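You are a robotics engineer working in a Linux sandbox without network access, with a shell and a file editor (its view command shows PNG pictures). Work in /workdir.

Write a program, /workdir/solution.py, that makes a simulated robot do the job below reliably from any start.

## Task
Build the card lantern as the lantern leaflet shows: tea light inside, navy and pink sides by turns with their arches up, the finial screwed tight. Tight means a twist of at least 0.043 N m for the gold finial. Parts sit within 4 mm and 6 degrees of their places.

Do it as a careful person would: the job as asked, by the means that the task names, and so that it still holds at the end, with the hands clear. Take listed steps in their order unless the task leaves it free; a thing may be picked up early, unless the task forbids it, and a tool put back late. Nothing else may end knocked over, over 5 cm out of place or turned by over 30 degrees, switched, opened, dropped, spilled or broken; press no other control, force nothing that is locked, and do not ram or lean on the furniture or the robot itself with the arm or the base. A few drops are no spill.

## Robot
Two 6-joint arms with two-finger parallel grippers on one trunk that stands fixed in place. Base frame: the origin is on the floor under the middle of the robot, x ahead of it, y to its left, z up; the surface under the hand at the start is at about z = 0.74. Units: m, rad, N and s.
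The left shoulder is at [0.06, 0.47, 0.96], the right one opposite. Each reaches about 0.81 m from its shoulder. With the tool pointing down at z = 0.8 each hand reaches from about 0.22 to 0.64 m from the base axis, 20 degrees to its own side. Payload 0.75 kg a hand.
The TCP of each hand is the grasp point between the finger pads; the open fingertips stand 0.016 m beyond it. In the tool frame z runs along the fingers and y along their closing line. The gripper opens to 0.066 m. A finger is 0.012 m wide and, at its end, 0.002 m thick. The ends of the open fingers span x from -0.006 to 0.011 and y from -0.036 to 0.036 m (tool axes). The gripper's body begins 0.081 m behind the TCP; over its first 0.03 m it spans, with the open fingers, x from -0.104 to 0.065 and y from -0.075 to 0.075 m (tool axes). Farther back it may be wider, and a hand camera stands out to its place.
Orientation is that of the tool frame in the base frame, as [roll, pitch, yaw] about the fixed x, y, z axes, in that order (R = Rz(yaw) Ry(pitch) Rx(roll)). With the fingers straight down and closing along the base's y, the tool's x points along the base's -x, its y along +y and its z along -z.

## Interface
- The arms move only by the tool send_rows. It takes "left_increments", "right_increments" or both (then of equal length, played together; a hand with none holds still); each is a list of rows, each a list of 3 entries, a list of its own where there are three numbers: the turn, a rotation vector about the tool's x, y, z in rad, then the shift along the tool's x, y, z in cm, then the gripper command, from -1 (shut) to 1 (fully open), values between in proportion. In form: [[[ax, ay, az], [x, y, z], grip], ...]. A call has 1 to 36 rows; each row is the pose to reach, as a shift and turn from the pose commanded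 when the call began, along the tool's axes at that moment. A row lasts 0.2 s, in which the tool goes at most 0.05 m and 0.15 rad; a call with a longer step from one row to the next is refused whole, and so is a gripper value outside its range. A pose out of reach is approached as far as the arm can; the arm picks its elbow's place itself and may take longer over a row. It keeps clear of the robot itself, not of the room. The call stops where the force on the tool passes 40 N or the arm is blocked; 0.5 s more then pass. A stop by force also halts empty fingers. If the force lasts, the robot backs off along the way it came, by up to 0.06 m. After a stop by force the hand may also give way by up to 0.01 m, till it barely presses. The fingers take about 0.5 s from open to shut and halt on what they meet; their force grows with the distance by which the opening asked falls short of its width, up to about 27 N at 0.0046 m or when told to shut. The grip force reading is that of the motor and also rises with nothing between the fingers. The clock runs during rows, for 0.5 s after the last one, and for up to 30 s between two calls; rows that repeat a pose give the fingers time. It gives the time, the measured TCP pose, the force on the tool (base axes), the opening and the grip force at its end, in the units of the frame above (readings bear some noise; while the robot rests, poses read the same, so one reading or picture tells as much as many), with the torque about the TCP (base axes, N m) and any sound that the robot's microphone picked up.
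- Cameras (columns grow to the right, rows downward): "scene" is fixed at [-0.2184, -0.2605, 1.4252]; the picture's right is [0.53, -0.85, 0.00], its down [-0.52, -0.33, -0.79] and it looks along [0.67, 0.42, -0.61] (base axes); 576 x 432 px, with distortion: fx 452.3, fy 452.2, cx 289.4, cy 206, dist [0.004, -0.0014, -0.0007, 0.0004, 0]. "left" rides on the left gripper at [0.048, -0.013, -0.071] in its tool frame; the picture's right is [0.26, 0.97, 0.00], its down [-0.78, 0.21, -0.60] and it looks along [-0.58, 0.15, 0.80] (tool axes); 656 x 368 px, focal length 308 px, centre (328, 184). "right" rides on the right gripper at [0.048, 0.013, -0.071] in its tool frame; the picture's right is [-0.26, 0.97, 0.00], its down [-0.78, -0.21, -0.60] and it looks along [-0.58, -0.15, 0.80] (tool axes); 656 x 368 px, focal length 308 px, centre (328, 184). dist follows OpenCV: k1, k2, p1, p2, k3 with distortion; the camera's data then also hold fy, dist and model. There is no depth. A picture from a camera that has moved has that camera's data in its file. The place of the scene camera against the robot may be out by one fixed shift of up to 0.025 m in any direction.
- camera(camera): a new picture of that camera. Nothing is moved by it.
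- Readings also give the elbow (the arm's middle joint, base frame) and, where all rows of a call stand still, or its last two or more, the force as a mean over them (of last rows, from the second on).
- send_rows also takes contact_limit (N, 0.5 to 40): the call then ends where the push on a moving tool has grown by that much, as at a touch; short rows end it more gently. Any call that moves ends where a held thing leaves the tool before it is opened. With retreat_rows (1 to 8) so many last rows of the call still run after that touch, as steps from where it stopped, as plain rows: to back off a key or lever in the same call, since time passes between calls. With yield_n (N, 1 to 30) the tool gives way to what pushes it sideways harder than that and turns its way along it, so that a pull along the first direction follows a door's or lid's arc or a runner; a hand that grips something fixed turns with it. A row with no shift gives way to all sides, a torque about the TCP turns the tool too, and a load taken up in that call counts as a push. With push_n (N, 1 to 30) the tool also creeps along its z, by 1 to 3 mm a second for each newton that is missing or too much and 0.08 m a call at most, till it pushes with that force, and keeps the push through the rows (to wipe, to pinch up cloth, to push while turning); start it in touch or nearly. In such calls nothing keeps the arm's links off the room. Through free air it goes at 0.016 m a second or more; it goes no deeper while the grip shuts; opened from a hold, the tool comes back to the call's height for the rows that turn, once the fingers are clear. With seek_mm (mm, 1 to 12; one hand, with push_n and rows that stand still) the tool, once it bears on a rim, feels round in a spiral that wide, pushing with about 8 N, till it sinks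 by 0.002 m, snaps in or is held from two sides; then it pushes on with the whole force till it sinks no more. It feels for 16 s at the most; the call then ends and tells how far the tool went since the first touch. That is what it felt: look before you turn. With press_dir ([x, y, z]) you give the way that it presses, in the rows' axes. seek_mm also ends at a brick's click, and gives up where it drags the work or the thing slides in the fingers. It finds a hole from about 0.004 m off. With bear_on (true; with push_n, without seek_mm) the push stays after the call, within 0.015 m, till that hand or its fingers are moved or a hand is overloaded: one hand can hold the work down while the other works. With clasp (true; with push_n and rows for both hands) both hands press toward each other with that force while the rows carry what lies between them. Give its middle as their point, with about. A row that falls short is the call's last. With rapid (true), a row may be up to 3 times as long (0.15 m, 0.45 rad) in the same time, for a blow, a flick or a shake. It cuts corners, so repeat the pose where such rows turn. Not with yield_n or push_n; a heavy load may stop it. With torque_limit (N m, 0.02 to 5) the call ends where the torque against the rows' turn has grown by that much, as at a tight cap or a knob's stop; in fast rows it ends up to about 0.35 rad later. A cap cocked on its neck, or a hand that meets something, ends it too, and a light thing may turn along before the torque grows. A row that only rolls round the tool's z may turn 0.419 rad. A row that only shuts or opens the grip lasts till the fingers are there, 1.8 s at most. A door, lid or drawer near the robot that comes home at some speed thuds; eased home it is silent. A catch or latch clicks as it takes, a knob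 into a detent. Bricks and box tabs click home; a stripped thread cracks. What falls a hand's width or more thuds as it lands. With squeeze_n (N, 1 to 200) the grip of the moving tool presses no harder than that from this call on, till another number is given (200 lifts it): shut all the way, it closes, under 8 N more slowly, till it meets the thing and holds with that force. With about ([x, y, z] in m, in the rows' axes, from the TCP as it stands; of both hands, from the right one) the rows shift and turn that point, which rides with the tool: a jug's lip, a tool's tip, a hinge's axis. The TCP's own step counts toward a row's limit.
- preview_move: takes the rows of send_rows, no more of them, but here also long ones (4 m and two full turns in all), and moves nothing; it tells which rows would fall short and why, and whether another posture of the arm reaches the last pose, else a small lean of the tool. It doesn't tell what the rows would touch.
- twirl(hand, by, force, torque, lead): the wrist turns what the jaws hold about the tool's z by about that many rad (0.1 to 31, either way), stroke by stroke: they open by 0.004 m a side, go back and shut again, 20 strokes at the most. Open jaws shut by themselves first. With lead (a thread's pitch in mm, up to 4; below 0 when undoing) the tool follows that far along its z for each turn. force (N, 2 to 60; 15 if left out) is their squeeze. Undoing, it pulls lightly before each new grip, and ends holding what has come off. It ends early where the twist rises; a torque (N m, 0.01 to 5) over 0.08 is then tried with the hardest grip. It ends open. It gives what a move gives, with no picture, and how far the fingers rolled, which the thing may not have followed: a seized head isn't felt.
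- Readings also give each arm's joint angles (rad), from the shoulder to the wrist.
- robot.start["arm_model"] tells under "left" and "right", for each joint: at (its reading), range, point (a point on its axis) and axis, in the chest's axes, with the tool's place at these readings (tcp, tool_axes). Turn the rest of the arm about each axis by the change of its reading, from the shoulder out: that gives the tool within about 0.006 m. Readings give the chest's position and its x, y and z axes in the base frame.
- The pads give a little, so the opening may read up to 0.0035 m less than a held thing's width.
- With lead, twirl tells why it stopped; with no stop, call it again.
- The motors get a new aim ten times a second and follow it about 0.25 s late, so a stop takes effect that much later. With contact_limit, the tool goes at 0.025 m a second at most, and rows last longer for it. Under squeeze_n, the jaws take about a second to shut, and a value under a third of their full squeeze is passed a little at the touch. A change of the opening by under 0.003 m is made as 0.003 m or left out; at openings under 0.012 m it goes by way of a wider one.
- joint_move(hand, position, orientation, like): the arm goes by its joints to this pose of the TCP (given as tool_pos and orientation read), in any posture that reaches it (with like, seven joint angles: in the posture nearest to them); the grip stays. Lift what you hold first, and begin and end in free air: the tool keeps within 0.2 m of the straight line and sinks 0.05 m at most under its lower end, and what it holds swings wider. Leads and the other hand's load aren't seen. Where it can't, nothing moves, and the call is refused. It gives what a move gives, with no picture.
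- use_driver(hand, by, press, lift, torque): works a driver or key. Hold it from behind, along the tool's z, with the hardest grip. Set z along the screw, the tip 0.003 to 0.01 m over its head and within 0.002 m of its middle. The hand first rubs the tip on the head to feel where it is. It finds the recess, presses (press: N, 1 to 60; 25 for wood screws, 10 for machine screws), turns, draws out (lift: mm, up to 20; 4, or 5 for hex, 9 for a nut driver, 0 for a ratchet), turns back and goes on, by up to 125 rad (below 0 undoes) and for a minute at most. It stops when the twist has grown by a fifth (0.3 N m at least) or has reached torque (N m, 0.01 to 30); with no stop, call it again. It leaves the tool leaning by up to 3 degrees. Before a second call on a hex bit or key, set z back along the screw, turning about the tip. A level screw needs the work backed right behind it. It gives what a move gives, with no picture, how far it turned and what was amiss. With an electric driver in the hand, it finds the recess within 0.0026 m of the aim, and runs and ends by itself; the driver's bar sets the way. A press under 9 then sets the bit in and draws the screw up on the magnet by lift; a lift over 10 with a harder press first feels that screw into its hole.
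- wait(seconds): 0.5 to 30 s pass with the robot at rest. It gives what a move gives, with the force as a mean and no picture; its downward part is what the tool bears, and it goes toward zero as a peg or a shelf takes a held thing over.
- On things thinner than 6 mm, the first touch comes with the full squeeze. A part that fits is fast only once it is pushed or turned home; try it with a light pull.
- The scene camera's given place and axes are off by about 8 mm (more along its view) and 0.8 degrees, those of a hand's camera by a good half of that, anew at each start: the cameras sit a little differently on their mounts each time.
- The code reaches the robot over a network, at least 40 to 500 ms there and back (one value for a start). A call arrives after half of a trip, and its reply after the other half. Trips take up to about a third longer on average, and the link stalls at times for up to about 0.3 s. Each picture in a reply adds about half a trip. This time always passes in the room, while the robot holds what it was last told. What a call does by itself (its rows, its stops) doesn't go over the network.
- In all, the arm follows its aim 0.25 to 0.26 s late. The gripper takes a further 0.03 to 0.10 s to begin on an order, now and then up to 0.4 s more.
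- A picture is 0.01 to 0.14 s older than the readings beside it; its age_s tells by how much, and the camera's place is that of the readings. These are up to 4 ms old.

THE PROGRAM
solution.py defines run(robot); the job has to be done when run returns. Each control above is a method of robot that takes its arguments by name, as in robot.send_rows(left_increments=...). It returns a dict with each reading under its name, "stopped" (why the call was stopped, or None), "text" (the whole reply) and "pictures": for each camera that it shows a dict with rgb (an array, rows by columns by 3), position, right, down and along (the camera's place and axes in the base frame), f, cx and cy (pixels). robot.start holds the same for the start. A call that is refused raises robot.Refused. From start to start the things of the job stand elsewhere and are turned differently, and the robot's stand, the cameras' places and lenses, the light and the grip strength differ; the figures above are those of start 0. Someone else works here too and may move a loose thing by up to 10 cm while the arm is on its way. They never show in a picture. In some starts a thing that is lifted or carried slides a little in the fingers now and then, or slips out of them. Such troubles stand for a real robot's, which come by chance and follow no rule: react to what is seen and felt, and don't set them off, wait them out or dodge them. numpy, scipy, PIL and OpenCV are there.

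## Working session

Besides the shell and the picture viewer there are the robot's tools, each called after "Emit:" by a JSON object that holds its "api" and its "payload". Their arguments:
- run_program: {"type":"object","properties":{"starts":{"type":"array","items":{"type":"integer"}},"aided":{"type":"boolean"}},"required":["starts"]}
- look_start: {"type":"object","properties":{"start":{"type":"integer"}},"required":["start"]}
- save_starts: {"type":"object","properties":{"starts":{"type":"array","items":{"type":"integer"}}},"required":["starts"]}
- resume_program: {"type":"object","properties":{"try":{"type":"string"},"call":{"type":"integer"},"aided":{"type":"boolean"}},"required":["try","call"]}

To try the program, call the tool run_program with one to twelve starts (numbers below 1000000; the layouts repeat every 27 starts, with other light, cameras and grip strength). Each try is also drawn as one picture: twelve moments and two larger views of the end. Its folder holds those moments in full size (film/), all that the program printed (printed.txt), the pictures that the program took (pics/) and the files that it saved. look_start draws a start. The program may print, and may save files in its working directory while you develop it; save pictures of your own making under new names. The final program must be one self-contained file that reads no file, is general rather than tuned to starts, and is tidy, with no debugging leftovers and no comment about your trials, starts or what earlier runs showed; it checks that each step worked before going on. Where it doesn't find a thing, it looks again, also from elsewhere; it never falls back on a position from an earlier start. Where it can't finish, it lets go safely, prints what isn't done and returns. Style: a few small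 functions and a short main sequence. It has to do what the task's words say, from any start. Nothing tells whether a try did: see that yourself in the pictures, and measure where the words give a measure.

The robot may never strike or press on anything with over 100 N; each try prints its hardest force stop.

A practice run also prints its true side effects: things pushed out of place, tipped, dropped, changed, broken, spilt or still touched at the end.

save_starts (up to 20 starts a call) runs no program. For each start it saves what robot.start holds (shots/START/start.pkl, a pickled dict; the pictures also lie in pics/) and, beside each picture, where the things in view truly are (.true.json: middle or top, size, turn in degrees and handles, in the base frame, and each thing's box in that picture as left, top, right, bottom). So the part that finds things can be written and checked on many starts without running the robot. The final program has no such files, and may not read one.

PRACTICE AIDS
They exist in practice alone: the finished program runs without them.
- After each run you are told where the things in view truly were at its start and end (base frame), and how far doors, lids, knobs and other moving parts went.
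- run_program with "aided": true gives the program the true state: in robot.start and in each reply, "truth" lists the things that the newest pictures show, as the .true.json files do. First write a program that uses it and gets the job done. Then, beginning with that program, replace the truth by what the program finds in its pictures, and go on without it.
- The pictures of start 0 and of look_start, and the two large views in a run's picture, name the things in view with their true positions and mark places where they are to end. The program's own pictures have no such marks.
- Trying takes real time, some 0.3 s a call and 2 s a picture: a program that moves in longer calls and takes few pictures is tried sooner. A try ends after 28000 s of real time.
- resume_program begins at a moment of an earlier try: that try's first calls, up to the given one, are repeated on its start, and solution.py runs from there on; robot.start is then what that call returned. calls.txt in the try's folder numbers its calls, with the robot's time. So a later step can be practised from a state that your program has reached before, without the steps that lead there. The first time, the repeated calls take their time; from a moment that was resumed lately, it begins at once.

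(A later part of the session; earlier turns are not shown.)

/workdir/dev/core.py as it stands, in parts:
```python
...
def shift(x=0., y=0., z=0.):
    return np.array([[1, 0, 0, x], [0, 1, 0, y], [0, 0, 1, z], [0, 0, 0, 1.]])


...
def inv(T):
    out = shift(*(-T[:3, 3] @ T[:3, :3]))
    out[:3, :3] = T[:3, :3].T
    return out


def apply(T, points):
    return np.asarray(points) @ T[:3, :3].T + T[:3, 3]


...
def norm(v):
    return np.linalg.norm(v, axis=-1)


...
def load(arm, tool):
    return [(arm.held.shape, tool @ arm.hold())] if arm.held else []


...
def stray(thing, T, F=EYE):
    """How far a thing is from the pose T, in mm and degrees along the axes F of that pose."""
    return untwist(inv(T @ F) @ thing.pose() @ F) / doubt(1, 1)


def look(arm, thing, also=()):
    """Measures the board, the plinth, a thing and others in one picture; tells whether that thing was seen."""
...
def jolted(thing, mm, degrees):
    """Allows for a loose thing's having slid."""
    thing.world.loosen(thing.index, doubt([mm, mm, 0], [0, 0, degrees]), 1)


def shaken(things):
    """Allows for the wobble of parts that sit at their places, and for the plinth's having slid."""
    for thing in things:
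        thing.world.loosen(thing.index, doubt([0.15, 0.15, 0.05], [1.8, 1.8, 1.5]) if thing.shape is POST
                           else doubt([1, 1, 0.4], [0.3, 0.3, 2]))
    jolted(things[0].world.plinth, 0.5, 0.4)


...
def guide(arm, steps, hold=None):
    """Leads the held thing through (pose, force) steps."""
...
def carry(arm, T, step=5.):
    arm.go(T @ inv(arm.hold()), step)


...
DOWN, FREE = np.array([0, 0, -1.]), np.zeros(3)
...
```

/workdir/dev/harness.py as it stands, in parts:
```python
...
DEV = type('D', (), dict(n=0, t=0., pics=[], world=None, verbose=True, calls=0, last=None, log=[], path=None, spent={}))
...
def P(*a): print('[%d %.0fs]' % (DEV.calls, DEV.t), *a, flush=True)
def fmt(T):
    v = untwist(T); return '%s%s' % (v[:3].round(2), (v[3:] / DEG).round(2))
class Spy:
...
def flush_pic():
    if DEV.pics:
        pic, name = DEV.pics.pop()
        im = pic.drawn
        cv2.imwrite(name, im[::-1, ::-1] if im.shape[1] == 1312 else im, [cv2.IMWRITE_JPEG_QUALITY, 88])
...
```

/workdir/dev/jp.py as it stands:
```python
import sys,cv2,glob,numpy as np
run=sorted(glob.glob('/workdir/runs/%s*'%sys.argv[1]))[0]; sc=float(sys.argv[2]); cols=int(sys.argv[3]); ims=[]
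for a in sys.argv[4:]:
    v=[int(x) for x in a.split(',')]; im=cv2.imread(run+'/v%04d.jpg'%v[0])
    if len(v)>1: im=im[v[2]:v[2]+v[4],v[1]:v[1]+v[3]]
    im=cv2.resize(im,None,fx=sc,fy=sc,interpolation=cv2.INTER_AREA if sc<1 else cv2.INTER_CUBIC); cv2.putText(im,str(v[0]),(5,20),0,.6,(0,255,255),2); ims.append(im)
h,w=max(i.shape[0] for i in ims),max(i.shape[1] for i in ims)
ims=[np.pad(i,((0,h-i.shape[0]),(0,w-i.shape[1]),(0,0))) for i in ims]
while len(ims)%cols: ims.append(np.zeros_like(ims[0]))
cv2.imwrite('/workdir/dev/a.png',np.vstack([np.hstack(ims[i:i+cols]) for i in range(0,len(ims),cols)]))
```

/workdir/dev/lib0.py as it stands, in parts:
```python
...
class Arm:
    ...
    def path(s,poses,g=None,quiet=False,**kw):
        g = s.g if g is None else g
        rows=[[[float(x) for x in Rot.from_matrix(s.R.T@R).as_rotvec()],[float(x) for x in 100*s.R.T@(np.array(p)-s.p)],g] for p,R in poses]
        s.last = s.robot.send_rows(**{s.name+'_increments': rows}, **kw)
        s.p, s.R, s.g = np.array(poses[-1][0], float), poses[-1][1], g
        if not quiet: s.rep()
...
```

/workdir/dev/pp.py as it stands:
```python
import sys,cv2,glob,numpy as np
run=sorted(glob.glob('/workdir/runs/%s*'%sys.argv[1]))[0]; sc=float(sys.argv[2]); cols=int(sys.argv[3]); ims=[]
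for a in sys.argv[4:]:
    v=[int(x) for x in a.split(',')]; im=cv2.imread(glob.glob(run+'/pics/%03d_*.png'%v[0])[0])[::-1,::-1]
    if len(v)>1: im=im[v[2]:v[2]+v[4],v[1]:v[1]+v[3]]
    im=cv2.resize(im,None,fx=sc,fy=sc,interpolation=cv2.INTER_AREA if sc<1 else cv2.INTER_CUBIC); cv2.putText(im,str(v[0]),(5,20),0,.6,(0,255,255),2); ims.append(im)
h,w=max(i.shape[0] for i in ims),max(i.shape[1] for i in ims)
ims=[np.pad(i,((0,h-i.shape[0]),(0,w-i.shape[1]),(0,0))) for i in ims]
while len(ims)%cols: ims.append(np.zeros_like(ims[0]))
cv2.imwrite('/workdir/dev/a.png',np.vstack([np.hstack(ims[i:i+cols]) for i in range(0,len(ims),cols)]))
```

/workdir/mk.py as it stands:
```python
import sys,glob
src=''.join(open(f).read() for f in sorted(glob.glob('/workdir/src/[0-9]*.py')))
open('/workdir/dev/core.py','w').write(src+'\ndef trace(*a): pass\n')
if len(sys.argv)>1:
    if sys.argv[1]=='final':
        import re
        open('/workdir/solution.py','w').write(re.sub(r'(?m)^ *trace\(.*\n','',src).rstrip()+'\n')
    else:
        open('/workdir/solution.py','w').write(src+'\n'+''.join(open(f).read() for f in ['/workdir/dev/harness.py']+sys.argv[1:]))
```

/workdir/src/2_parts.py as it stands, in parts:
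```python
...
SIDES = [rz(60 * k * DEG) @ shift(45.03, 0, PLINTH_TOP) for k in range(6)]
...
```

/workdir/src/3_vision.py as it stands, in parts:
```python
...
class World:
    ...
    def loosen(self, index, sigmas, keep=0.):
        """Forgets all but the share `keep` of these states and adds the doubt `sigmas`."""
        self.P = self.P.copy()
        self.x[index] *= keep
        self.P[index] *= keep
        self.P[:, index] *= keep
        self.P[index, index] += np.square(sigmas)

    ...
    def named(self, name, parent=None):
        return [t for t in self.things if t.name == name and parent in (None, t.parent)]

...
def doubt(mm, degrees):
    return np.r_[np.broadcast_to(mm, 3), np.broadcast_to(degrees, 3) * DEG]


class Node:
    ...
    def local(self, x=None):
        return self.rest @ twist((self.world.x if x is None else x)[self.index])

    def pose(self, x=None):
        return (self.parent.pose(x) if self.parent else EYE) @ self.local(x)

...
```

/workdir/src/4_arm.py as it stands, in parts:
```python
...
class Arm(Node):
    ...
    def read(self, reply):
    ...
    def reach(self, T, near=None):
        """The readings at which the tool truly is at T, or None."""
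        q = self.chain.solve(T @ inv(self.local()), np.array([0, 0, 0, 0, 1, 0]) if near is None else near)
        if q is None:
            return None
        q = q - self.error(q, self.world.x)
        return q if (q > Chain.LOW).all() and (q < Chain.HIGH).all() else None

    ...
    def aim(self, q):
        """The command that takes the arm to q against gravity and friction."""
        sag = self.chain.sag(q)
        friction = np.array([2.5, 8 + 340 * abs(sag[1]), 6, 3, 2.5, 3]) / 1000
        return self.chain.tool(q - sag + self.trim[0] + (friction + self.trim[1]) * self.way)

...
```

View /workdir/dev/a.png

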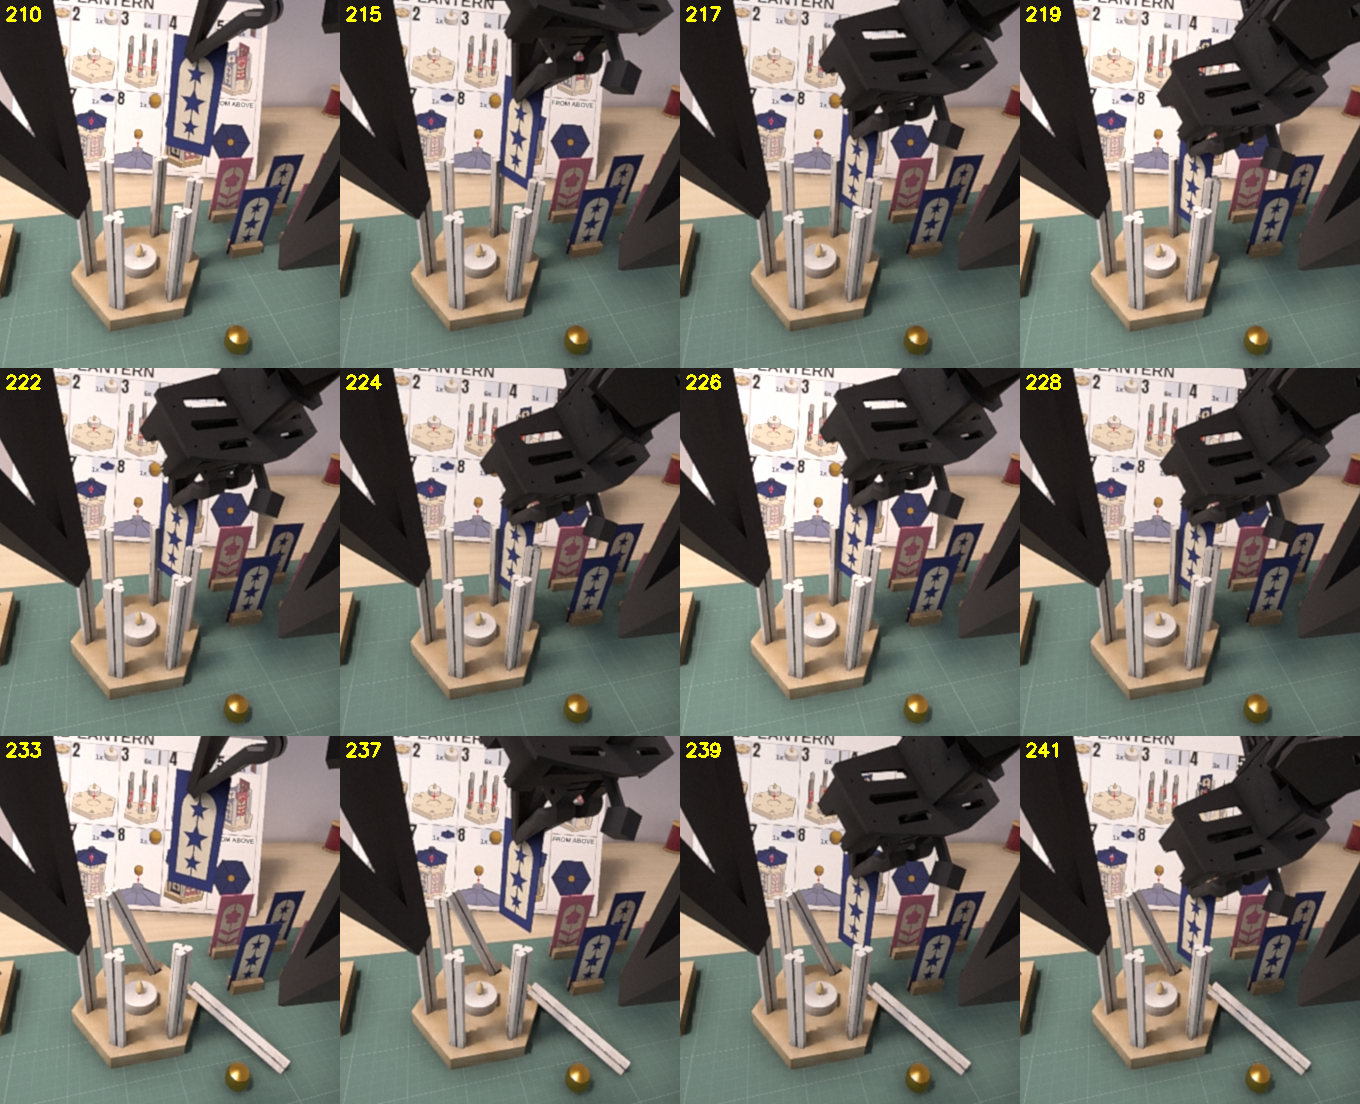

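```bash
cd /workdir; python dev/pp.py 044_start204 3 4 $(for n in 210 215 217 219 222 224 226 228; do echo $n,275,125,110,170; done); python mk.py dev/empty.py
```

```text
(no output)
```

View /workdir/dev/a.png

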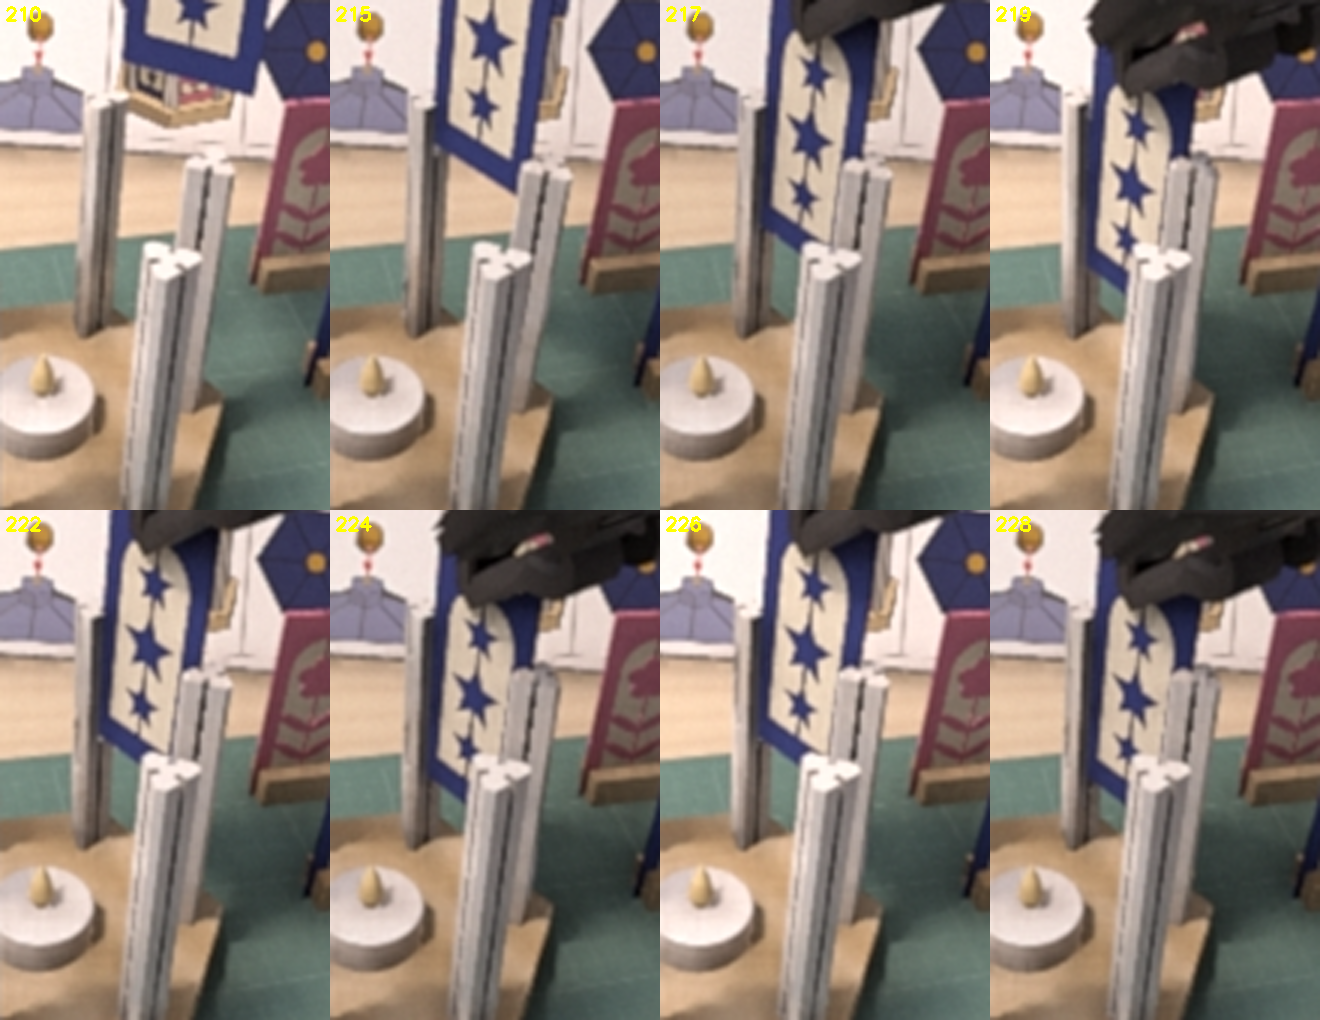

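Emit:
{"api": "run_program", "payload": {"starts": [204,201,210,207]}}

```text
start 204: the program ran to its end; ended at 1402 s after 642 calls; force stops 0; side effects: none; picture: runs/045_start204/film.png
truly, at the start (base frame, m): grooved post middle [0.518, 0.171, 0.81], turned -60.0 degrees; grooved post middle [0.518, 0.223, 0.81], turned -60.0 degrees; grooved post middle [0.518, 0.275, 0.81], turned -60.0 degrees; grooved post middle [0.576, 0.171, 0.81], turned -60.0 degrees; grooved post middle [0.576, 0.223, 0.81], turned -60.0 degrees; grooved post middle [0.576, 0.275, 0.81], turned -60.0 degrees; navy star side middle [0.514, -0.12, 0.8], turned -90.0 degrees; pink flower side middle [0.514, -0.196, 0.8], turned -90.0 degrees; navy star side middle [0.514, -0.272, 0.8], turned -90.0 degrees; pink flower side middle [0.58, -0.12, 0.8], turned -90.0 degrees; navy star side middle [0.58, -0.196, 0.8], turned -90.0 degrees; pink flower side middle [0.58, -0.272, 0.8], turned -90.0 degrees; battery tea light middle [0.401, 0.045, 0.768], turned 79.0 degrees; crown ring middle [0.385, 0.215, 0.762], turned -90.0 degrees; lantern roof middle [0.322, -0.215, 0.78], turned -41.0 degrees; gold finial middle [0.405, -0.059, 0.761], turned -54.0 degrees
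truly, at the end (base frame, m): grooved post middle [0.555, 0.038, 0.814], turned -97.0 degrees; grooved post middle [0.502, -0.035, 0.814], turned -97.0 degrees; grooved post middle [0.461, -0.006, 0.814], turned -157.0 degrees; grooved post middle [0.514, 0.067, 0.814], turned -157.0 degrees; grooved post middle [0.466, 0.047, 0.814], turned -97.0 degrees; navy star side middle [0.463, 0.02, 0.818], turned -97.0 degrees; pink flower side middle [0.49, 0.056, 0.818], turned -157.0 degrees; pink flower side middle [0.481, -0.021, 0.818], turned -37.0 degrees; navy star side middle [0.534, 0.051, 0.818], turned -37.0 degrees; crown ring middle [0.507, 0.015, 0.871], turned -37.0 degrees; lantern roof middle [0.507, 0.015, 0.899], turned -99.0 degrees; gold finial middle [0.507, 0.015, 0.932], turned 26.0 degrees
                                                                                                                                                                                                                                                                                                                                                                                                                                                                                                                                                                                                                                                                                                                                                                                                                                                                                                                                                                                                                                                                                                                                                                                                                                                                                                                                                                                                                                                                                                                                                                                                                                      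                                                                                                                                                                                                                                                                                                                                                                                                                                                                                                                                                                                                                                                                                                                                                                                                                                                                                                                                             
[642 1402s] END

start 201: the program ran to its end; ended at 1286 s after 629 calls; force stops 0; side effects: none; picture: runs/045_start201/film.png
truly, at the start (base frame, m): grooved post middle [0.518, 0.172, 0.81], turned -60.0 degrees; grooved post middle [0.518, 0.224, 0.81], turned -60.0 degrees; grooved post middle [0.518, 0.276, 0.81], turned -60.0 degrees; grooved post middle [0.576, 0.172, 0.81], turned -60.0 degrees; grooved post middle [0.576, 0.224, 0.81], turned -60.0 degrees; grooved post middle [0.576, 0.276, 0.81], turned -60.0 degrees; navy star side middle [0.514, -0.12, 0.8], turned -90.0 degrees; pink flower side middle [0.514, -0.196, 0.8], turned -90.0 degrees; navy star side middle [0.514, -0.272, 0.8], turned -90.0 degrees; pink flower side middle [0.58, -0.12, 0.8], turned -90.0 degrees; navy star side middle [0.58, -0.196, 0.8], turned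 -90.0 degrees; pink flower side middle [0.58, -0.272, 0.8], turned -90.0 degrees; battery tea light middle [0.365, 0.052, 0.768], turned -90.0 degrees; crown ring middle [0.385, 0.215, 0.762], turned -90.0 degrees; lantern roof middle [0.369, -0.24, 0.78], turned -177.0 degrees; gold finial middle [0.406, -0.006, 0.761], turned -172.0 degrees
truly, at the end (base frame, m): grooved post middle [0.552, -0.014, 0.814], turned -155.0 degrees; grooved post middle [0.554, 0.038, 0.814], turned -94.0 degrees; grooved post middle [0.504, -0.037, 0.814], turned -94.0 degrees; grooved post middle [0.512, 0.067, 0.814], turned -154.0 degrees; grooved post middle [0.464, 0.044, 0.814], turned -94.0 degrees; grooved post middle [0.46, -0.008, 0.814], turned -34.0 degrees; navy star side middle [0.463, 0.017, 0.818], turned -94.0 degrees; pink flower side middle [0.488, 0.055, 0.818], turned -154.0 degrees; navy star side middle [0.527, -0.027, 0.818], turned -154.0 degrees; pink flower side middle [0.482, -0.023, 0.818], turned -34.0 degrees; navy star side middle [0.533, 0.051, 0.818], turned -35.0 degrees; crown ring middle [0.507, 0.014, 0.871], turned -34.0 degrees; lantern roof middle [0.507, 0.014, 0.899], turned -157.0 degrees; gold finial middle [0.507, 0.014, 0.932], turned -98.0 degrees
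                                                                                                                                                                                                                                                                                                                                                                                                                                                                                                                                                                                                                                                                                                                                                                                                                                                                                                                                                                                                                                                                                                                                                                                                                                                                                                                                                                                                                                                                                                                                                                                                                                                                                                                                                                                                                                                                                                                                                                                                                                                                                                                                                                                                                                                                                                                                                                                                                                                                                                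                                                                                   
[629 1286s] END

start 210: the program ran to its end; ended at 1172 s after 566 calls; force stops 0; side effects: none; picture: runs/045_start210/film.png
truly, at the start (base frame, m): grooved post middle [0.518, 0.271, 0.81], turned -60.0 degrees; grooved post middle [0.518, 0.323, 0.81], turned -60.0 degrees; grooved post middle [0.518, 0.375, 0.81], turned -60.0 degrees; grooved post middle [0.576, 0.271, 0.81], turned -60.0 degrees; grooved post middle [0.576, 0.323, 0.81], turned -60.0 degrees; grooved post middle [0.576, 0.375, 0.81], turned -60.0 degrees; navy star side middle [0.514, -0.02, 0.8], turned -90.0 degrees; pink flower side middle [0.514, -0.096, 0.8], turned -90.0 degrees; navy star side middle [0.514, -0.172, 0.8], turned -90.0 degrees; pink flower side middle [0.58, -0.02, 0.8], turned -90.0 degrees; navy star side middle [0.58, -0.096, 0.8], turned -90.0 degrees; pink flower side middle [0.58, -0.172, 0.8], turned -90.0 degrees; battery tea light middle [0.399, 0.152, 0.768], turned -94.0 degrees; crown ring middle [0.385, 0.315, 0.762], turned -90.0 degrees; lantern roof middle [0.318, -0.136, 0.78], turned 104.0 degrees; gold finial middle [0.397, 0.056, 0.761], turned 157.0 degrees
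truly, at the end (base frame, m): grooved post middle [0.498, 0.062, 0.814], turned -99.0 degrees; grooved post middle [0.514, 0.164, 0.814], turned -159.0 degrees; grooved post middle [0.465, 0.145, 0.814], turned -99.0 degrees; grooved post middle [0.456, 0.093, 0.814], turned -39.0 degrees; navy star side middle [0.461, 0.119, 0.818], turned -99.0 degrees; pink flower side middle [0.477, 0.076, 0.818], turned -39.0 degrees; pink flower side middle [0.489, 0.154, 0.818], turned -159.0 degrees; crown ring middle [0.505, 0.112, 0.871], turned 141.0 degrees; lantern roof middle [0.505, 0.112, 0.899], turned 139.0 degrees; gold finial middle [0.505, 0.112, 0.932], turned 174.0 degrees; lantern project board middle [0.457, 0.11, 0.754], turned -90.0 degrees; lantern plinth middle [0.505, 0.112, 0.759], turned -98.0 degrees
                                                                                                                                                                                                                                                                                                                                                                                                                                                                                                                                                                                                                                                                                                                                                                                                                                                                                                                                                                                                                                                                                                                                                                                                                                                                                                                                                                                                                                                                                                                                                                                                                               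                                                                                                                                                                                                                                                                                                                                                                                                                                                                                                                                                                                                                                                                                                                                                                                                                                                                                                                                                    
[566 1172s] END

start 207: the program ran to its end; ended at 1517 s after 633 calls; force stops 0; side effects: none; picture: runs/045_start207/film.png
truly, at the start (base frame, m): grooved post middle [0.518, 0.171, 0.81], turned -60.0 degrees; grooved post middle [0.518, 0.223, 0.81], turned -60.0 degrees; grooved post middle [0.518, 0.275, 0.81], turned -60.0 degrees; grooved post middle [0.576, 0.171, 0.81], turned -60.0 degrees; grooved post middle [0.576, 0.223, 0.81], turned -60.0 degrees; grooved post middle [0.576, 0.275, 0.81], turned -60.0 degrees; navy star side middle [0.514, -0.12, 0.8], turned -90.0 degrees; pink flower side middle [0.514, -0.196, 0.8], turned -90.0 degrees; navy star side middle [0.514, -0.272, 0.8], turned -90.0 degrees; pink flower side middle [0.58, -0.12, 0.8], turned -90.0 degrees; navy star side middle [0.58, -0.196, 0.8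], turned -90.0 degrees; pink flower side middle [0.58, -0.272, 0.8], turned -90.0 degrees; battery tea light middle [0.375, 0.03, 0.768], turned 154.0 degrees; crown ring middle [0.385, 0.215, 0.762], turned -90.0 degrees; lantern roof middle [0.319, -0.223, 0.78], turned 113.0 degrees; gold finial middle [0.391, -0.067, 0.761], turned -72.0 degrees
truly, at the end (base frame, m): grooved post middle [0.549, -0.019, 0.814], turned -163.0 degrees; grooved post middle [0.56, 0.033, 0.814], turned -104.0 degrees; grooved post middle [0.498, -0.033, 0.814], turned -103.0 degrees; grooved post middle [0.523, 0.067, 0.814], turned -164.0 degrees; grooved post middle [0.472, 0.053, 0.814], turned -104.0 degrees; grooved post middle [0.459, 0.002, 0.814], turned -43.0 degrees; navy star side middle [0.466, 0.026, 0.818], turned -103.0 degrees; pink flower side middle [0.497, 0.059, 0.818], turned -164.0 degrees; navy star side middle [0.523, -0.027, 0.818], turned -163.0 degrees; pink flower side middle [0.479, -0.017, 0.818], turned -43.0 degrees; navy star side middle [0.541, 0.049, 0.818], turned -43.0 degrees; crown ring middle [0.509, 0.016, 0.871], turned -43.0 degrees; lantern roof middle [0.51, 0.016, 0.899], turned 134.0 degrees; gold finial middle [0.51, 0.016, 0.932], turned 5.0 degrees
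                                                                                                                                                                                                                                                                                                                                                                                                                                                                                                                                                                                                                                                                                                                                                                                                                                                                                                                                                                                                                                                                                                                                                                                                                                                                                                                                                                                                                                                                                                                                                                                                                                                                                                                                                                                                                                                                                                                                                                                                                                                                                                                                                                                                                                                                                                                                                                                                                                                                                                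                                                                                   
[633 1517s] END
```

```bash
cd /workdir; cat > dev/cardstat.py <<'E'
import re,glob,sys,numpy as np
np.set_printoptions(precision=1,suppress=True,linewidth=200)
A=[]
for pat in sys.argv[1:]:
  for d in sorted(glob.glob('/workdir/runs/'+pat)):
    cur=None;k=0;plan=''
    for l in open(d+'/printed.txt'):
        if 'PLAN' in l: plan=l.split('->')[1].strip()
        if ' door ' in l and (cur is None): cur=dict(run=d.split('/')[-1],k=k,plan=plan,depth=[],call=l.split()[0][1:],door=[])
        if cur is None: continue
        nums=lambda s:np.array([float(x) for x in re.findall(r'-?\d+\.\d*(?:e-?\d+)?',s)])
        if ' door ' in l: cur['door'].append(nums(l.split('door')[1]))
        if ' depth ' in l: cur['depth'].append(nums(l.split('depth')[1]))
        if 'VERIFY' in l and 'side' in l: cur['v']=nums(l.split('side')[1])[:6]
        if l.startswith('Once') or ('CHECKPOINT' in l and 'side' in l):
            cur['end']='ok' if 'CHECK' in l else l.strip()[-22:]; k+=cur['end']=='ok'; A.append(cur); cur=None
if __name__=='__main__':
    print(len(A),'attempts',sum(a['end']!='ok' for a in A),'failed')
    import collections
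    print(collections.Counter((len(a['depth']),a['end']) for a in A))
    print('by k',[(k,sum(a['k']==k for a in A),sum(a['k']==k and a['end']!='ok' for a in A)) for k in range(6)])
    e=lambda a,i:min(a['depth'][i][6],a['depth'][i][8])
    for lo,hi in((-9,-.5),(-.5,0),(0,.5),(.5,1),(1,1.5),(1.5,9)):
        B=[a for a in A if a['depth'] and lo<=e(a,0)<hi]; print('first',lo,hi,len(B),'fail',sum(a['end']!='ok' for a in B),'long',sum(len(a['depth'])>3 for a in B))
    for a in A:
        if a['end']!='ok': print(a['run'],a['call'],a['k'],a['plan'][:5],a['end'][-8:],'|',' '.join('%.1f/%.1f'%(x[6],x[8]) for x in a['depth']),'| x',' '.join('%.1f/%.1f'%(x[0]-x[7],x[3]-x[9]) for x in a['depth'][:3]))
E
python dev/cardstat.py '04[0-3]_*' '045_*'; grep -E "Once|built" runs/045*/printed.txt | cut -d/ -f2- | cut -c1-120; grep -h lifted runs/04[0-5]*/printed.txt | awk '{gsub(/[][]/," "); print $NF}' | sort -n | head -12 | tr '\n' ' '
```

```text
256 attempts 16 failed
Counter({(3, 'ok'): 223, (5, 'ok'): 10, (7, 't go into its grooves.'): 8, (7, 'ok'): 7, (3, ' not sit at its place.'): 7, (5, ' not sit at its place.'): 1})
by k [(0, 45, 5), (1, 43, 3), (2, 44, 4), (3, 42, 2), (4, 41, 1), (5, 41, 1)]
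first -9 -0.5 34 fail 3 long 4
first -0.5 0 36 fail 5 long 6
first 0 0.5 64 fail 2 long 7
first 0.5 1 29 fail 2 long 4
first 1 1.5 14 fail 0 long 0
first 1.5 9 79 fail 4 long 5
040_start10 251 3 right grooves. | -0.2/-0.0 -0.1/2.6 -0.1/2.7 -0.2/2.9 0.1/2.9 -0.2/2.7 0.0/2.7 | x -4.2/-1.6 0.7/0.7 -1.2/0.2
040_start13 182 0 right grooves. | 2.5/-0.1 2.6/-0.6 2.6/-0.4 2.6/-0.6 2.6/-0.1 2.6/-0.5 -0.2/1.4 | x 1.5/1.5 -0.4/-0.2 0.8/2.1
040_start4 157 0 right grooves. | 3.8/0.8 4.0/-0.8 3.9/0.1 4.7/-0.6 4.1/-1.3 4.1/0.4 4.3/-0.6 | x 1.3/1.4 1.0/1.2 0.9/0.9
041_start11 233 2 left  grooves. | 2.9/1.7 2.8/1.3 2.6/0.3 2.7/0.0 2.7/-0.0 2.2/0.1 2.7/-0.0 | x -0.8/-0.4 -0.2/-0.3 -0.5/-0.1
041_start24 167 0 right grooves. | 2.8/-0.5 3.2/-0.3 4.1/-1.4 4.5/-0.5 6.1/-2.1 4.8/-1.6 6.9/-2.4 | x 1.0/2.3 0.1/-1.8 -1.7/-1.3
041_start24 249 2 left  s place. | 2.3/-0.0 1.8/3.0 2.2/2.9 | x -0.9/-1.9 -0.4/-0.9 -0.7/-0.8
042_start100 206 1 left  s place. | -0.5/0.7 1.3/0.5 1.9/2.6 | x 1.2/0.1 -0.3/1.0 -0.1/0.5
042_start102 186 1 right s place. | 2.6/0.3 -0.1/2.0 1.9/2.0 | x 0.5/-0.0 -0.0/3.1 1.2/2.3
042_start18 181 0 right grooves. | 1.8/1.8 0.4/2.4 3.9/0.1 6.9/-2.0 6.8/-1.8 5.8/-1.0 5.9/-1.4 | x 0.3/1.4 0.2/0.9 1.3/0.9
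042_start18 314 4 right grooves. | 1.9/3.1 2.9/1.2 3.0/-0.3 2.9/0.3 3.1/-0.6 2.9/0.0 2.8/-0.5 | x 0.7/0.7 0.7/0.7 0.3/0.2
042_start21 233 2 left  s place. | 3.0/0.1 -0.2/3.0 -0.1/2.7 1.0/3.1 1.2/2.8 | x -1.2/-0.2 -0.9/-0.6 0.5/-0.1
042_start21 301 3 left  s place. | 2.8/0.6 2.7/0.9 2.2/0.6 | x 0.8/1.4 -0.4/-1.1 -0.8/-1.5
045_start201 337 5 left  s place. | 2.8/2.5 2.3/2.4 1.0/3.0 | x -0.7/-0.4 -0.4/-0.3 -0.2/0.1
045_start204 177 0 right s place. | 3.1/-0.9 0.7/2.0 1.9/3.5 | x 1.1/-0.4 1.6/0.9 1.1/-0.3
045_start207 205 1 right grooves. | 3.0/-0.8 -0.0/2.8 0.2/2.2 -0.5/3.1 -0.2/3.0 -0.7/3.5 2.1/-0.1 | x -0.7/-2.3 0.6/0.7 1.7/0.6
045_start207 259 2 left  s place. | 2.8/-0.0 2.9/-0.3 2.6/0.7 | x -1.1/-1.6 -1.1/-2.7 -0.4/-0.8
045_start201/printed.txt:Once more, since the tea light does not go into the recess.
045_start201/printed.txt:Once more, since the pink side does not sit at its place.
045_start201/printed.txt:The lantern is built.
045_start204/printed.txt:Once more, since the navy side does not sit at its place.
045_start204/printed.txt:The lantern is built.
045_start207/printed.txt:Once more, since the navy side does not go into its grooves.
045_start207/printed.txt:Once more, since the navy side does not sit at its place.
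045_start207/printed.txt:The lantern is built.
045_start210/printed.txt:Once more, since the crown ring does not go home.
045_start210/printed.txt:Once more, since the crown ring does not go home.
045_start210/printed.txt:The lantern is built.
14.24 14.42 15.7 16.14 16.24 16.38 17.09 17.16 17.54 17.8 18.01 18.03 
```

```bash
cd /workdir; python - <<'E'
import sys; sys.argv=['x','04[0-3]_*','045_*']; sys.path.insert(0,'dev')
from cardstat import *
for i,a in enumerate(A):
    if 'place' in a['end']: print(a['run'],a['call'],a['v'],'| last',a['depth'][-1][[0,3,2,5,7,9]],'next',A[i+1]['end'],len(A[i+1]['depth']))
ok=np.array([np.r_[a['depth'][-1][6],a['depth'][-1][8],a['depth'][-1][0]-a['depth'][-1][7],a['depth'][-1][3]-a['depth'][-1][9]] for a in A if a['end']=='ok'])
print(np.percentile(np.c_[ok[:,:2].min(1),ok[:,:2].sum(1),np.abs(ok[:,2:]).max(1)],[1,5,25,50,75,95,99],axis=0))
E
grep -nE "depth|VERIFY navy|Once|lifted|grab navy" runs/045_start204/printed.txt | sed -n 8,26p | cut -c1-150
```

```text
041_start24 249 [-0.2 -1.1 11.   2.7  0.1  1.3] | last [-0.6 -0.6 32.9 32.9  0.1  0.2] next ok 3
042_start100 206 [ 0.5  1.1 11.1  1.6 -0.1  1.6] | last [ 0.7  0.5 30.8 30.7  0.8  0. ] next ok 3
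042_start102 186 [ 0.7  1.2 10.7  2.1 -0.3  1.3] | last [ 1.7  1.6 34.2 34.1  0.5 -0.7] next ok 3
042_start21 233 [ 0.9 -1.5 10.2 -0.8 -0.1 -1.2] | last [ 0.2 -0.1 30.7 30.7 -1.5  0.6] next ok 3
042_start21 301 [-2.6  1.8 18.4 -1.4  1.1  0.5] | last [-1.9 -1.7 34.5 34.6 -1.1 -0.2] next ok 3
045_start201 337 [ 0.7 -1.4 16.8  0.2  0.6 -1.4] | last [ 0.5  0.7 32.8 32.9  0.7  0.6] next ok 3
045_start204 177 [ 1.6 -1.1 11.4 -1.7  0.  -1.9] | last [ 1.1  1.2 32.  32.2  0.   1.5] next ok 3
045_start207 259 [-0.3  1.5 10.7 -1.2 -1.2 -1.8] | last [-1.  -0.9 35.1 34.7 -0.6 -0.1] next ok 3
[[0.7 3.3 0.1]
 [0.9 3.7 0.1]
 [1.4 4.4 0.4]
 [1.8 4.7 0.7]
 [2.1 5.  1.1]
 [2.5 5.3 1.7]
 [2.7 6.2 2.2]]
199:[170 398s] grab navy side 0.6
200:[171 400s] lifted [-0.79  0.95 19.37]
215:[180 428s]  depth True [ -0.02  23.29  87.71   0.06 -22.71  87.49] [ 3.07 -1.17 -0.88  0.44]
221:[182 434s]  depth True [ -0.06  22.88  52.15  -0.01 -23.12  52.12] [ 0.71 -1.63  2.02 -0.93]
227:[184 440s]  depth True [  1.15  22.45  32.04   1.2  -23.55  32.25] [1.95 0.   3.46 1.48]
233:[188 446s] VERIFY navy side True [ 0.38 -0.61 12.34  0.35 -0.42 -1.07] [6.29 2.66 0.03][ 0.   -0.   -0.36]
240:[190 454s] VERIFY navy side True [ 0.9  -1.53 11.67 -1.21  0.14 -1.33] [6.26 2.67 0.03][ 0.   -0.   -0.36]
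247:[193 464s] VERIFY navy side True [ 1.58 -1.13 11.39 -1.69  0.04 -1.93] [6.16 2.74 0.04][ 0.01 -0.   -0.35]
248:Once more, since the navy side does not sit at its place.
252:[199 478s] grab navy side 0.6
253:[200 480s] lifted [-1.12  0.03 19.36]
268:[208 503s]  depth True [  0.51  24.11  88.59   0.53 -21.89  88.49] [ 2.88 -0.2   0.03 -0.58]
273:[210 508s]  depth True [  0.88  21.63  48.82   0.77 -24.37  49.13] [-0.22  1.15  2.92  0.39]
278:[212 514s]  depth True [ -0.25  21.69  29.    -0.25 -24.31  29.11] [ 1.35 -0.37  2.9   0.15]
283:[216 520s] VERIFY navy side True [ 0.01  0.09  0.04 -0.07  0.03 -0.31] [6.1  2.87 0.04][ 0.   -0.   -0.45]
290:[224 536s] grab navy side 0.6
291:[225 538s] lifted [-0.6   1.04 19.42]
306:[234 568s]  depth True [ -0.42  23.68  89.07  -0.2  -22.32  88.77] [ 2.52 -1.18  0.22 -0.01]
312:[236 574s]  depth True [ -0.43  23.5   53.65  -0.52 -22.5   53.54] [ 2.76 -0.66  2.   -0.  ]
```

```bash
cd /workdir; ls runs/045_start204/cp_held* | tr '\n' ' '; cat > dev/pull.py <<'E'
MODE = 'straight'
def run(robot):
    robot = Spy(robot)
    try:
        f = [f for f in glob.glob('/workdir/runs/045_start204/cp_held_40*')][0]
        w, _ = pickle.load(open(f, 'rb')); eye, arm = w.arms; card = arm.held
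        for a in w.arms: a.robot = robot; a.read(robot.start); a.trim *= 0
        arm.way = np.sign(arm.q - arm.reach(shift(z=10) @ arm.pose(), arm.q)); arm.command = arm.aim(arm.q)
        goal = SIDES[5] @ w.plan[2]
        posts = [min(w.named('post'), key=lambda p: norm(p.local()[:3, 3] - apply(goal, [0, y, 0]))) for y in (26, -26)]
        jolted(w.plinth, 4, 3); w.loosen(arm.pads.index, doubt([2, .3, 2], [1, 2, 1]), 1)
        def see():
            shaken(posts); jolted(w.plinth, 1, .3)
            for p in posts: w.loosen(p.index, doubt([0, 0, 5], 0))
            w.loosen(arm.pads.index, doubt([0.2, 0.05, 0.2], [0.2, 0.5, 0.2]), 1)
            ok = look(eye, card, posts)
            P('SEE', ok, stray(card, w.plinth.pose() @ goal), *[fmt(inv(goal) @ p.local() @ inv(p.rest) @ shift(*p.rest[:3, 3]) @ shift(*-goal[:3, 3]) @ goal) for p in posts])
            P('    post z', [round(p.local()[2, 3] - 4, 1) for p in posts], fmt(w.plinth.local()), DEV.last['right_contact_force'])
        see(); see()
        at = lambda h: w.plinth.pose() @ goal @ shift(z=h)
        if MODE == 'straight':
            for h in (47, 62, 77, 92, 107, 122):
                carry(arm, at(h)); see()
    finally: flush_pic(); print(' ' * 2500); P('END')
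E
python mk.py dev/pull.py
```

```text
runs/045_start204/cp_held_102.30.pkl runs/045_start204/cp_held_1026.00.pkl runs/045_start204/cp_held_134.30.pkl runs/045_start204/cp_held_182.40.pkl runs/045_start204/cp_held_229.20.pkl runs/045_start204/cp_held_271.30.pkl runs/045_start204/cp_held_316.40.pkl runs/045_start204/cp_held_356.10.pkl runs/045_start204/cp_held_401.20.pkl runs/045_start204/cp_held_486.30.pkl runs/045_start204/cp_held_539.30.pkl runs/045_start204/cp_held_636.00.pkl runs/045_start204/cp_held_689.60.pkl runs/045_start204/cp_held_744.40.pkl runs/045_start204/cp_held_839.80.pkl runs/045_start204/cp_held_905.00.pkl runs/045_start204/cp_held_964.20.pkl 
```

Emit:
{"api": "resume_program", "payload": {"try": "044_start204", "call": 188}}

```text
start 204: the program crashed; ended at 469 s after 1 calls; force stops 0; side effects: ln side2 is still touched; picture: runs/046_start204/film.png
truly, at the start (base frame, m): grooved post middle [0.518, 0.171, 0.81], turned -60.0 degrees; grooved post middle [0.518, 0.223, 0.81], turned -60.0 degrees; grooved post middle [0.518, 0.275, 0.81], turned -60.0 degrees; grooved post middle [0.576, 0.171, 0.81], turned -60.0 degrees; grooved post middle [0.576, 0.223, 0.81], turned -60.0 degrees; grooved post middle [0.576, 0.275, 0.81], turned -60.0 degrees; navy star side middle [0.514, -0.12, 0.8], turned -90.0 degrees; pink flower side middle [0.514, -0.196, 0.8], turned -90.0 degrees; navy star side middle [0.514, -0.272, 0.8], turned -90.0 degrees; pink flower side middle [0.58, -0.12, 0.8], turned -90.0 degrees; navy star side middle [0.58, -0.196, 0.8], turned -90.0 degrees; pink flower side middle [0.58, -0.272, 0.8], turned -90.0 degrees; battery tea light middle [0.401, 0.045, 0.768], turned 79.0 degrees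; crown ring middle [0.385, 0.215, 0.762], turned -90.0 degrees; lantern roof middle [0.322, -0.215, 0.78], turned -41.0 degrees; gold finial middle [0.405, -0.059, 0.761], turned -54.0 degrees
truly, at the end (base frame, m): grooved post middle [0.549, -0.01, 0.815], turned -151.0 degrees; grooved post middle [0.549, 0.041, 0.814], turned -92.0 degrees; grooved post middle [0.502, -0.035, 0.815], turned -91.0 degrees; grooved post middle [0.506, 0.068, 0.814], turned -152.0 degrees; grooved post middle [0.459, 0.043, 0.814], turned -90.0 degrees; grooved post middle [0.457, -0.01, 0.814], turned -31.0 degrees; navy star side middle [0.513, -0.12, 0.8], turned -90.0 degrees; pink flower side middle [0.513, -0.196, 0.8], turned -90.0 degrees; navy star side middle [0.525, -0.023, 0.854], turned -151.0 degrees; pink flower side middle [0.579, -0.12, 0.8], turned -90.0 degrees; navy star side middle [0.579, -0.196, 0.8], turned -90.0 degrees; pink flower side middle [0.579, -0.272, 0.8], turned -90.0 degrees; battery tea light middle [0.504, 0.015, 0.781], turned 98.0 degrees; crown ring middle [0.385, 0.215, 0.762], turned -90.0 degrees; lantern roof middle [0.322, -0.215, 0.78], turned -41.0 degrees; gold finial middle [0.405, -0.059, 0.761], turned -54.0 degrees
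                                                                                                                                                                                                                                                                                                                                                                                                                                                                                                                                                                                                                                                                                                                                                                                                                                                                                                                                                                                                                                                                                                                                                                                                                                                                                                                                                                                                                                                                                                                                                                                                                                                                                                                                                                                                                                                                                                                          
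[1 0s] END
Traceback (most recent call last):
  File "solution.py", line 1848, in run
    see(); see()
    ~~~^^
  File "solution.py", line 1847, in see
    P('    post z', [round(p.local()[2, 3] - 4, 1) for p in posts], fmt(w.plinth.local()), DEV.last['right_contact_force'])
                                                                                           ~~~~~~~~^^^^^^^^^^^^^^^^^^^^^^^
KeyError: 'right_contact_force'
```

```bash
cd /workdir; sed -i "s/DEV.last\['right_contact_force'\]/DEV.last.get('right_contact_force')/" dev/pull.py; python mk.py dev/pull.py
```

```text
(no output)
```

Emit:
{"api": "resume_program", "payload": {"try": "044_start204", "call": 188}}

```text
start 204: the program ran to its end; ended at 483 s after 14 calls; force stops 0; side effects: ln side2 is still touched; picture: runs/047_start204/film.png
truly, at the start (base frame, m): grooved post middle [0.518, 0.171, 0.81], turned -60.0 degrees; grooved post middle [0.518, 0.223, 0.81], turned -60.0 degrees; grooved post middle [0.518, 0.275, 0.81], turned -60.0 degrees; grooved post middle [0.576, 0.171, 0.81], turned -60.0 degrees; grooved post middle [0.576, 0.223, 0.81], turned -60.0 degrees; grooved post middle [0.576, 0.275, 0.81], turned -60.0 degrees; navy star side middle [0.514, -0.12, 0.8], turned -90.0 degrees; pink flower side middle [0.514, -0.196, 0.8], turned -90.0 degrees; navy star side middle [0.514, -0.272, 0.8], turned -90.0 degrees; pink flower side middle [0.58, -0.12, 0.8], turned -90.0 degrees; navy star side middle [0.58, -0.196, 0.8], turned -90.0 degrees; pink flower side middle [0.58, -0.272, 0.8], turned -90.0 degrees; battery tea light middle [0.401, 0.045, 0.768], turned 79.0 degrees; crown ring middle [0.385, 0.215, 0.762], turned -90.0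 degrees; lantern roof middle [0.322, -0.215, 0.78], turned -41.0 degrees; gold finial middle [0.405, -0.059, 0.761], turned -54.0 degrees
truly, at the end (base frame, m): grooved post middle [0.546, -0.009, 0.828], turned -157.0 degrees; grooved post middle [0.549, 0.042, 0.814], turned -92.0 degrees; grooved post middle [0.555, -0.069, 0.77], turned -127.0 degrees; grooved post middle [0.506, 0.068, 0.814], turned -152.0 degrees; grooved post middle [0.459, 0.043, 0.814], turned -90.0 degrees; grooved post middle [0.456, -0.009, 0.814], turned -31.0 degrees; navy star side middle [0.513, -0.12, 0.8], turned -90.0 degrees; pink flower side middle [0.513, -0.196, 0.8], turned -90.0 degrees; navy star side middle [0.523, -0.023, 0.941], turned -151.0 degrees; pink flower side middle [0.579, -0.12, 0.8], turned -90.0 degrees; navy star side middle [0.579, -0.196, 0.8], turned -90.0 degrees; battery tea light middle [0.504, 0.015, 0.781], turned 97.0 degrees; crown ring middle [0.385, 0.215, 0.762], turned -90.0 degrees; lantern roof middle [0.322, -0.215, 0.78], turned -41.0 degrees; gold finial middle [0.405, -0.059, 0.761], turned -54.0 degrees; lantern plinth middle [0.503, 0.015, 0.759], turned -91.0 degrees
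                                                                                                                                                                                                                                                                                                                                                                                                                                                                                                                                                                                                                                                                                                                                                                                                                                                                                                                                                                                                                                                                                                                                                                                                                                                                                                                                                                                                                                                                                                                                                                                                                                                                                                                                                                                                                                                                                                                                                                                                                                                                                                                                                                                                                                                                                                                                                                                                                                                                                                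                                                                                     
[14 482s] END
```

```bash
cd /workdir; grep -E "SEE|post z" runs/047_start204/printed.txt | cut -c1-190
```

```text
[1 0s] SEE True [-0.24  1.5  35.8   0.64 -0.03 -0.69] [  0.  26. -14.][0. 0. 0.] [  0.   -26.   -14.61][ 0.  0. -0.]
[1 0s]     post z [np.float64(0.0), np.float64(-0.6)] [1.65 5.34 0.03][ 0.   -0.   -1.08] None
[2 0s] SEE True [-0.28  1.59 35.61  0.57  0.08 -0.63] [  0.  26. -14.][0. 0. 0.] [  0.   -26.   -14.88][ 0.  0. -0.]
[2 0s]     post z [np.float64(0.0), np.float64(-0.9)] [1.6  5.39 0.03][-0.   -0.   -1.12] None
[4 471s] SEE True [ 0.18  2.51 49.9   0.13  0.04  0.41] [  0.  26. -14.][0. 0. 0.] [  0.   -26.   -15.31][ 0.  0. -0.]
[4 471s]     post z [np.float64(0.0), np.float64(-1.3)] [1.49 5.44 0.03][-0.   0.  -1.1] [1.4, 0.9, -7.7]
[6 474s] SEE True [-0.67  1.51 62.8   0.16 -0.1   0.51] [  0.  26. -14.][0. 0. 0.] [  0.   -26.    -9.71][ 0.  0. -0.]
[6 474s]     post z [np.float64(0.0), np.float64(4.3)] [1.29 5.62 0.02][-0.01  0.   -1.16] [1.1, -0.2, -6.8]
[8 476s] SEE True [-4.53  0.11 78.52  0.28  0.51  0.21] [  0.  26. -14.][0. 0. 0.] [  0. -26. -14.][ 0.  0. -0.]
[8 476s]     post z [np.float64(0.0), np.float64(0.0)] [1.29 5.54 0.02][-0.01  0.   -1.15] [1.1, 1.1, -6.0]
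[10 478s] SEE True [-2.96 -0.93 92.48  0.3   0.35 -0.2 ] [  0.  26. -14.][0. 0. 0.] [  0.   -26.    -2.83][ 0.  0. -0.]
[10 478s]     post z [np.float64(0.0), np.float64(11.2)] [1.23 5.61 0.02][-0.01  0.   -1.17] [1.4, 0.1, -6.5]
[12 480s] SEE True [ -0.97  -1.23 107.15  -0.23  -0.06  -0.02] [  0.  26. -14.][0. 0. 0.] [  0.   -26.   -14.98][ 0.  0. -0.]
[12 480s]     post z [np.float64(0.0), np.float64(-1.0)] [1.31 5.58 0.02][-0.01  0.   -1.23] [0.9, 0.1, -5.8]
[14 482s] SEE True [ -1.08  -0.54 121.36  -0.29  -0.16   0.09] [  0.  26. -14.][0. 0. 0.] [  0. -26. -14.][ 0.  0. -0.]
[14 482s]     post z [np.float64(0.0), np.float64(0.0)] [1.7  5.5  0.02][-0.01  0.   -1.16] [0.4, 0.5, -6.6]
```

```bash
cd /workdir; python dev/jp.py 047_start204 1 6 $(for n in 2 4 6 8 10 12; do echo $n,520,130,220,480; done)
```

```text
(no output)
```

View /workdir/dev/a.png

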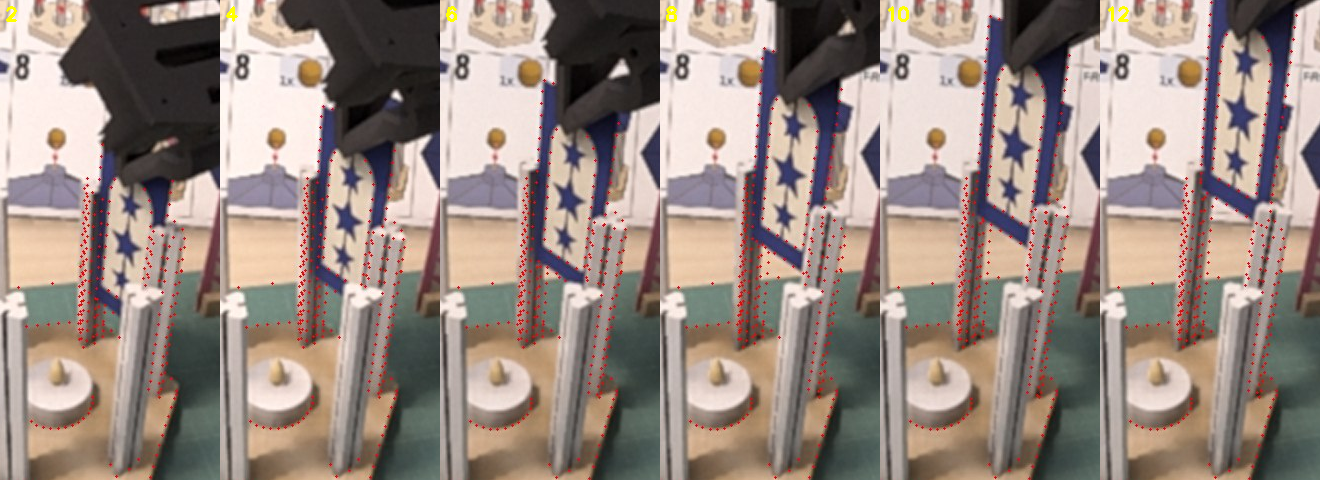

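```bash
cd /workdir; python - <<'E'
s=open('dev/pull.py').read()
s=s.replace("MODE = 'straight'","MODE = 'weave'").replace("    finally:","""        else:
            def weave(a, b, off=0., amp=3., rate=1.):
                hs = np.linspace(a, b, int(abs(b - a) / rate) + 1)[1:]
                guide(arm, [(at(h) @ shift(off + amp * np.sin(np.pi * k / 4)), FREE) for k, h in enumerate(hs)])
            for off in (0, -2.5, 2.5, -4):
                weave(35, 60, off); see(); weave(60, 85, off); see(); weave(85, 35, 0, 2, 2)
            weave(35, 122); see()
    finally:""").replace("P('    post z'","0 and P('    post z'").replace(", *[fmt(inv(goal) @ p.local() @ inv(p.rest) @ shift(*p.rest[:3, 3]) @ shift(*-goal[:3, 3]) @ goal) for p in posts])",", np.array([p.local()[2, 3] - 4 for p in posts]), fmt(w.plinth.local()))")
open('dev/pull.py','w').write(s)
E
python mk.py dev/pull.py
```

```text
(no output)
```

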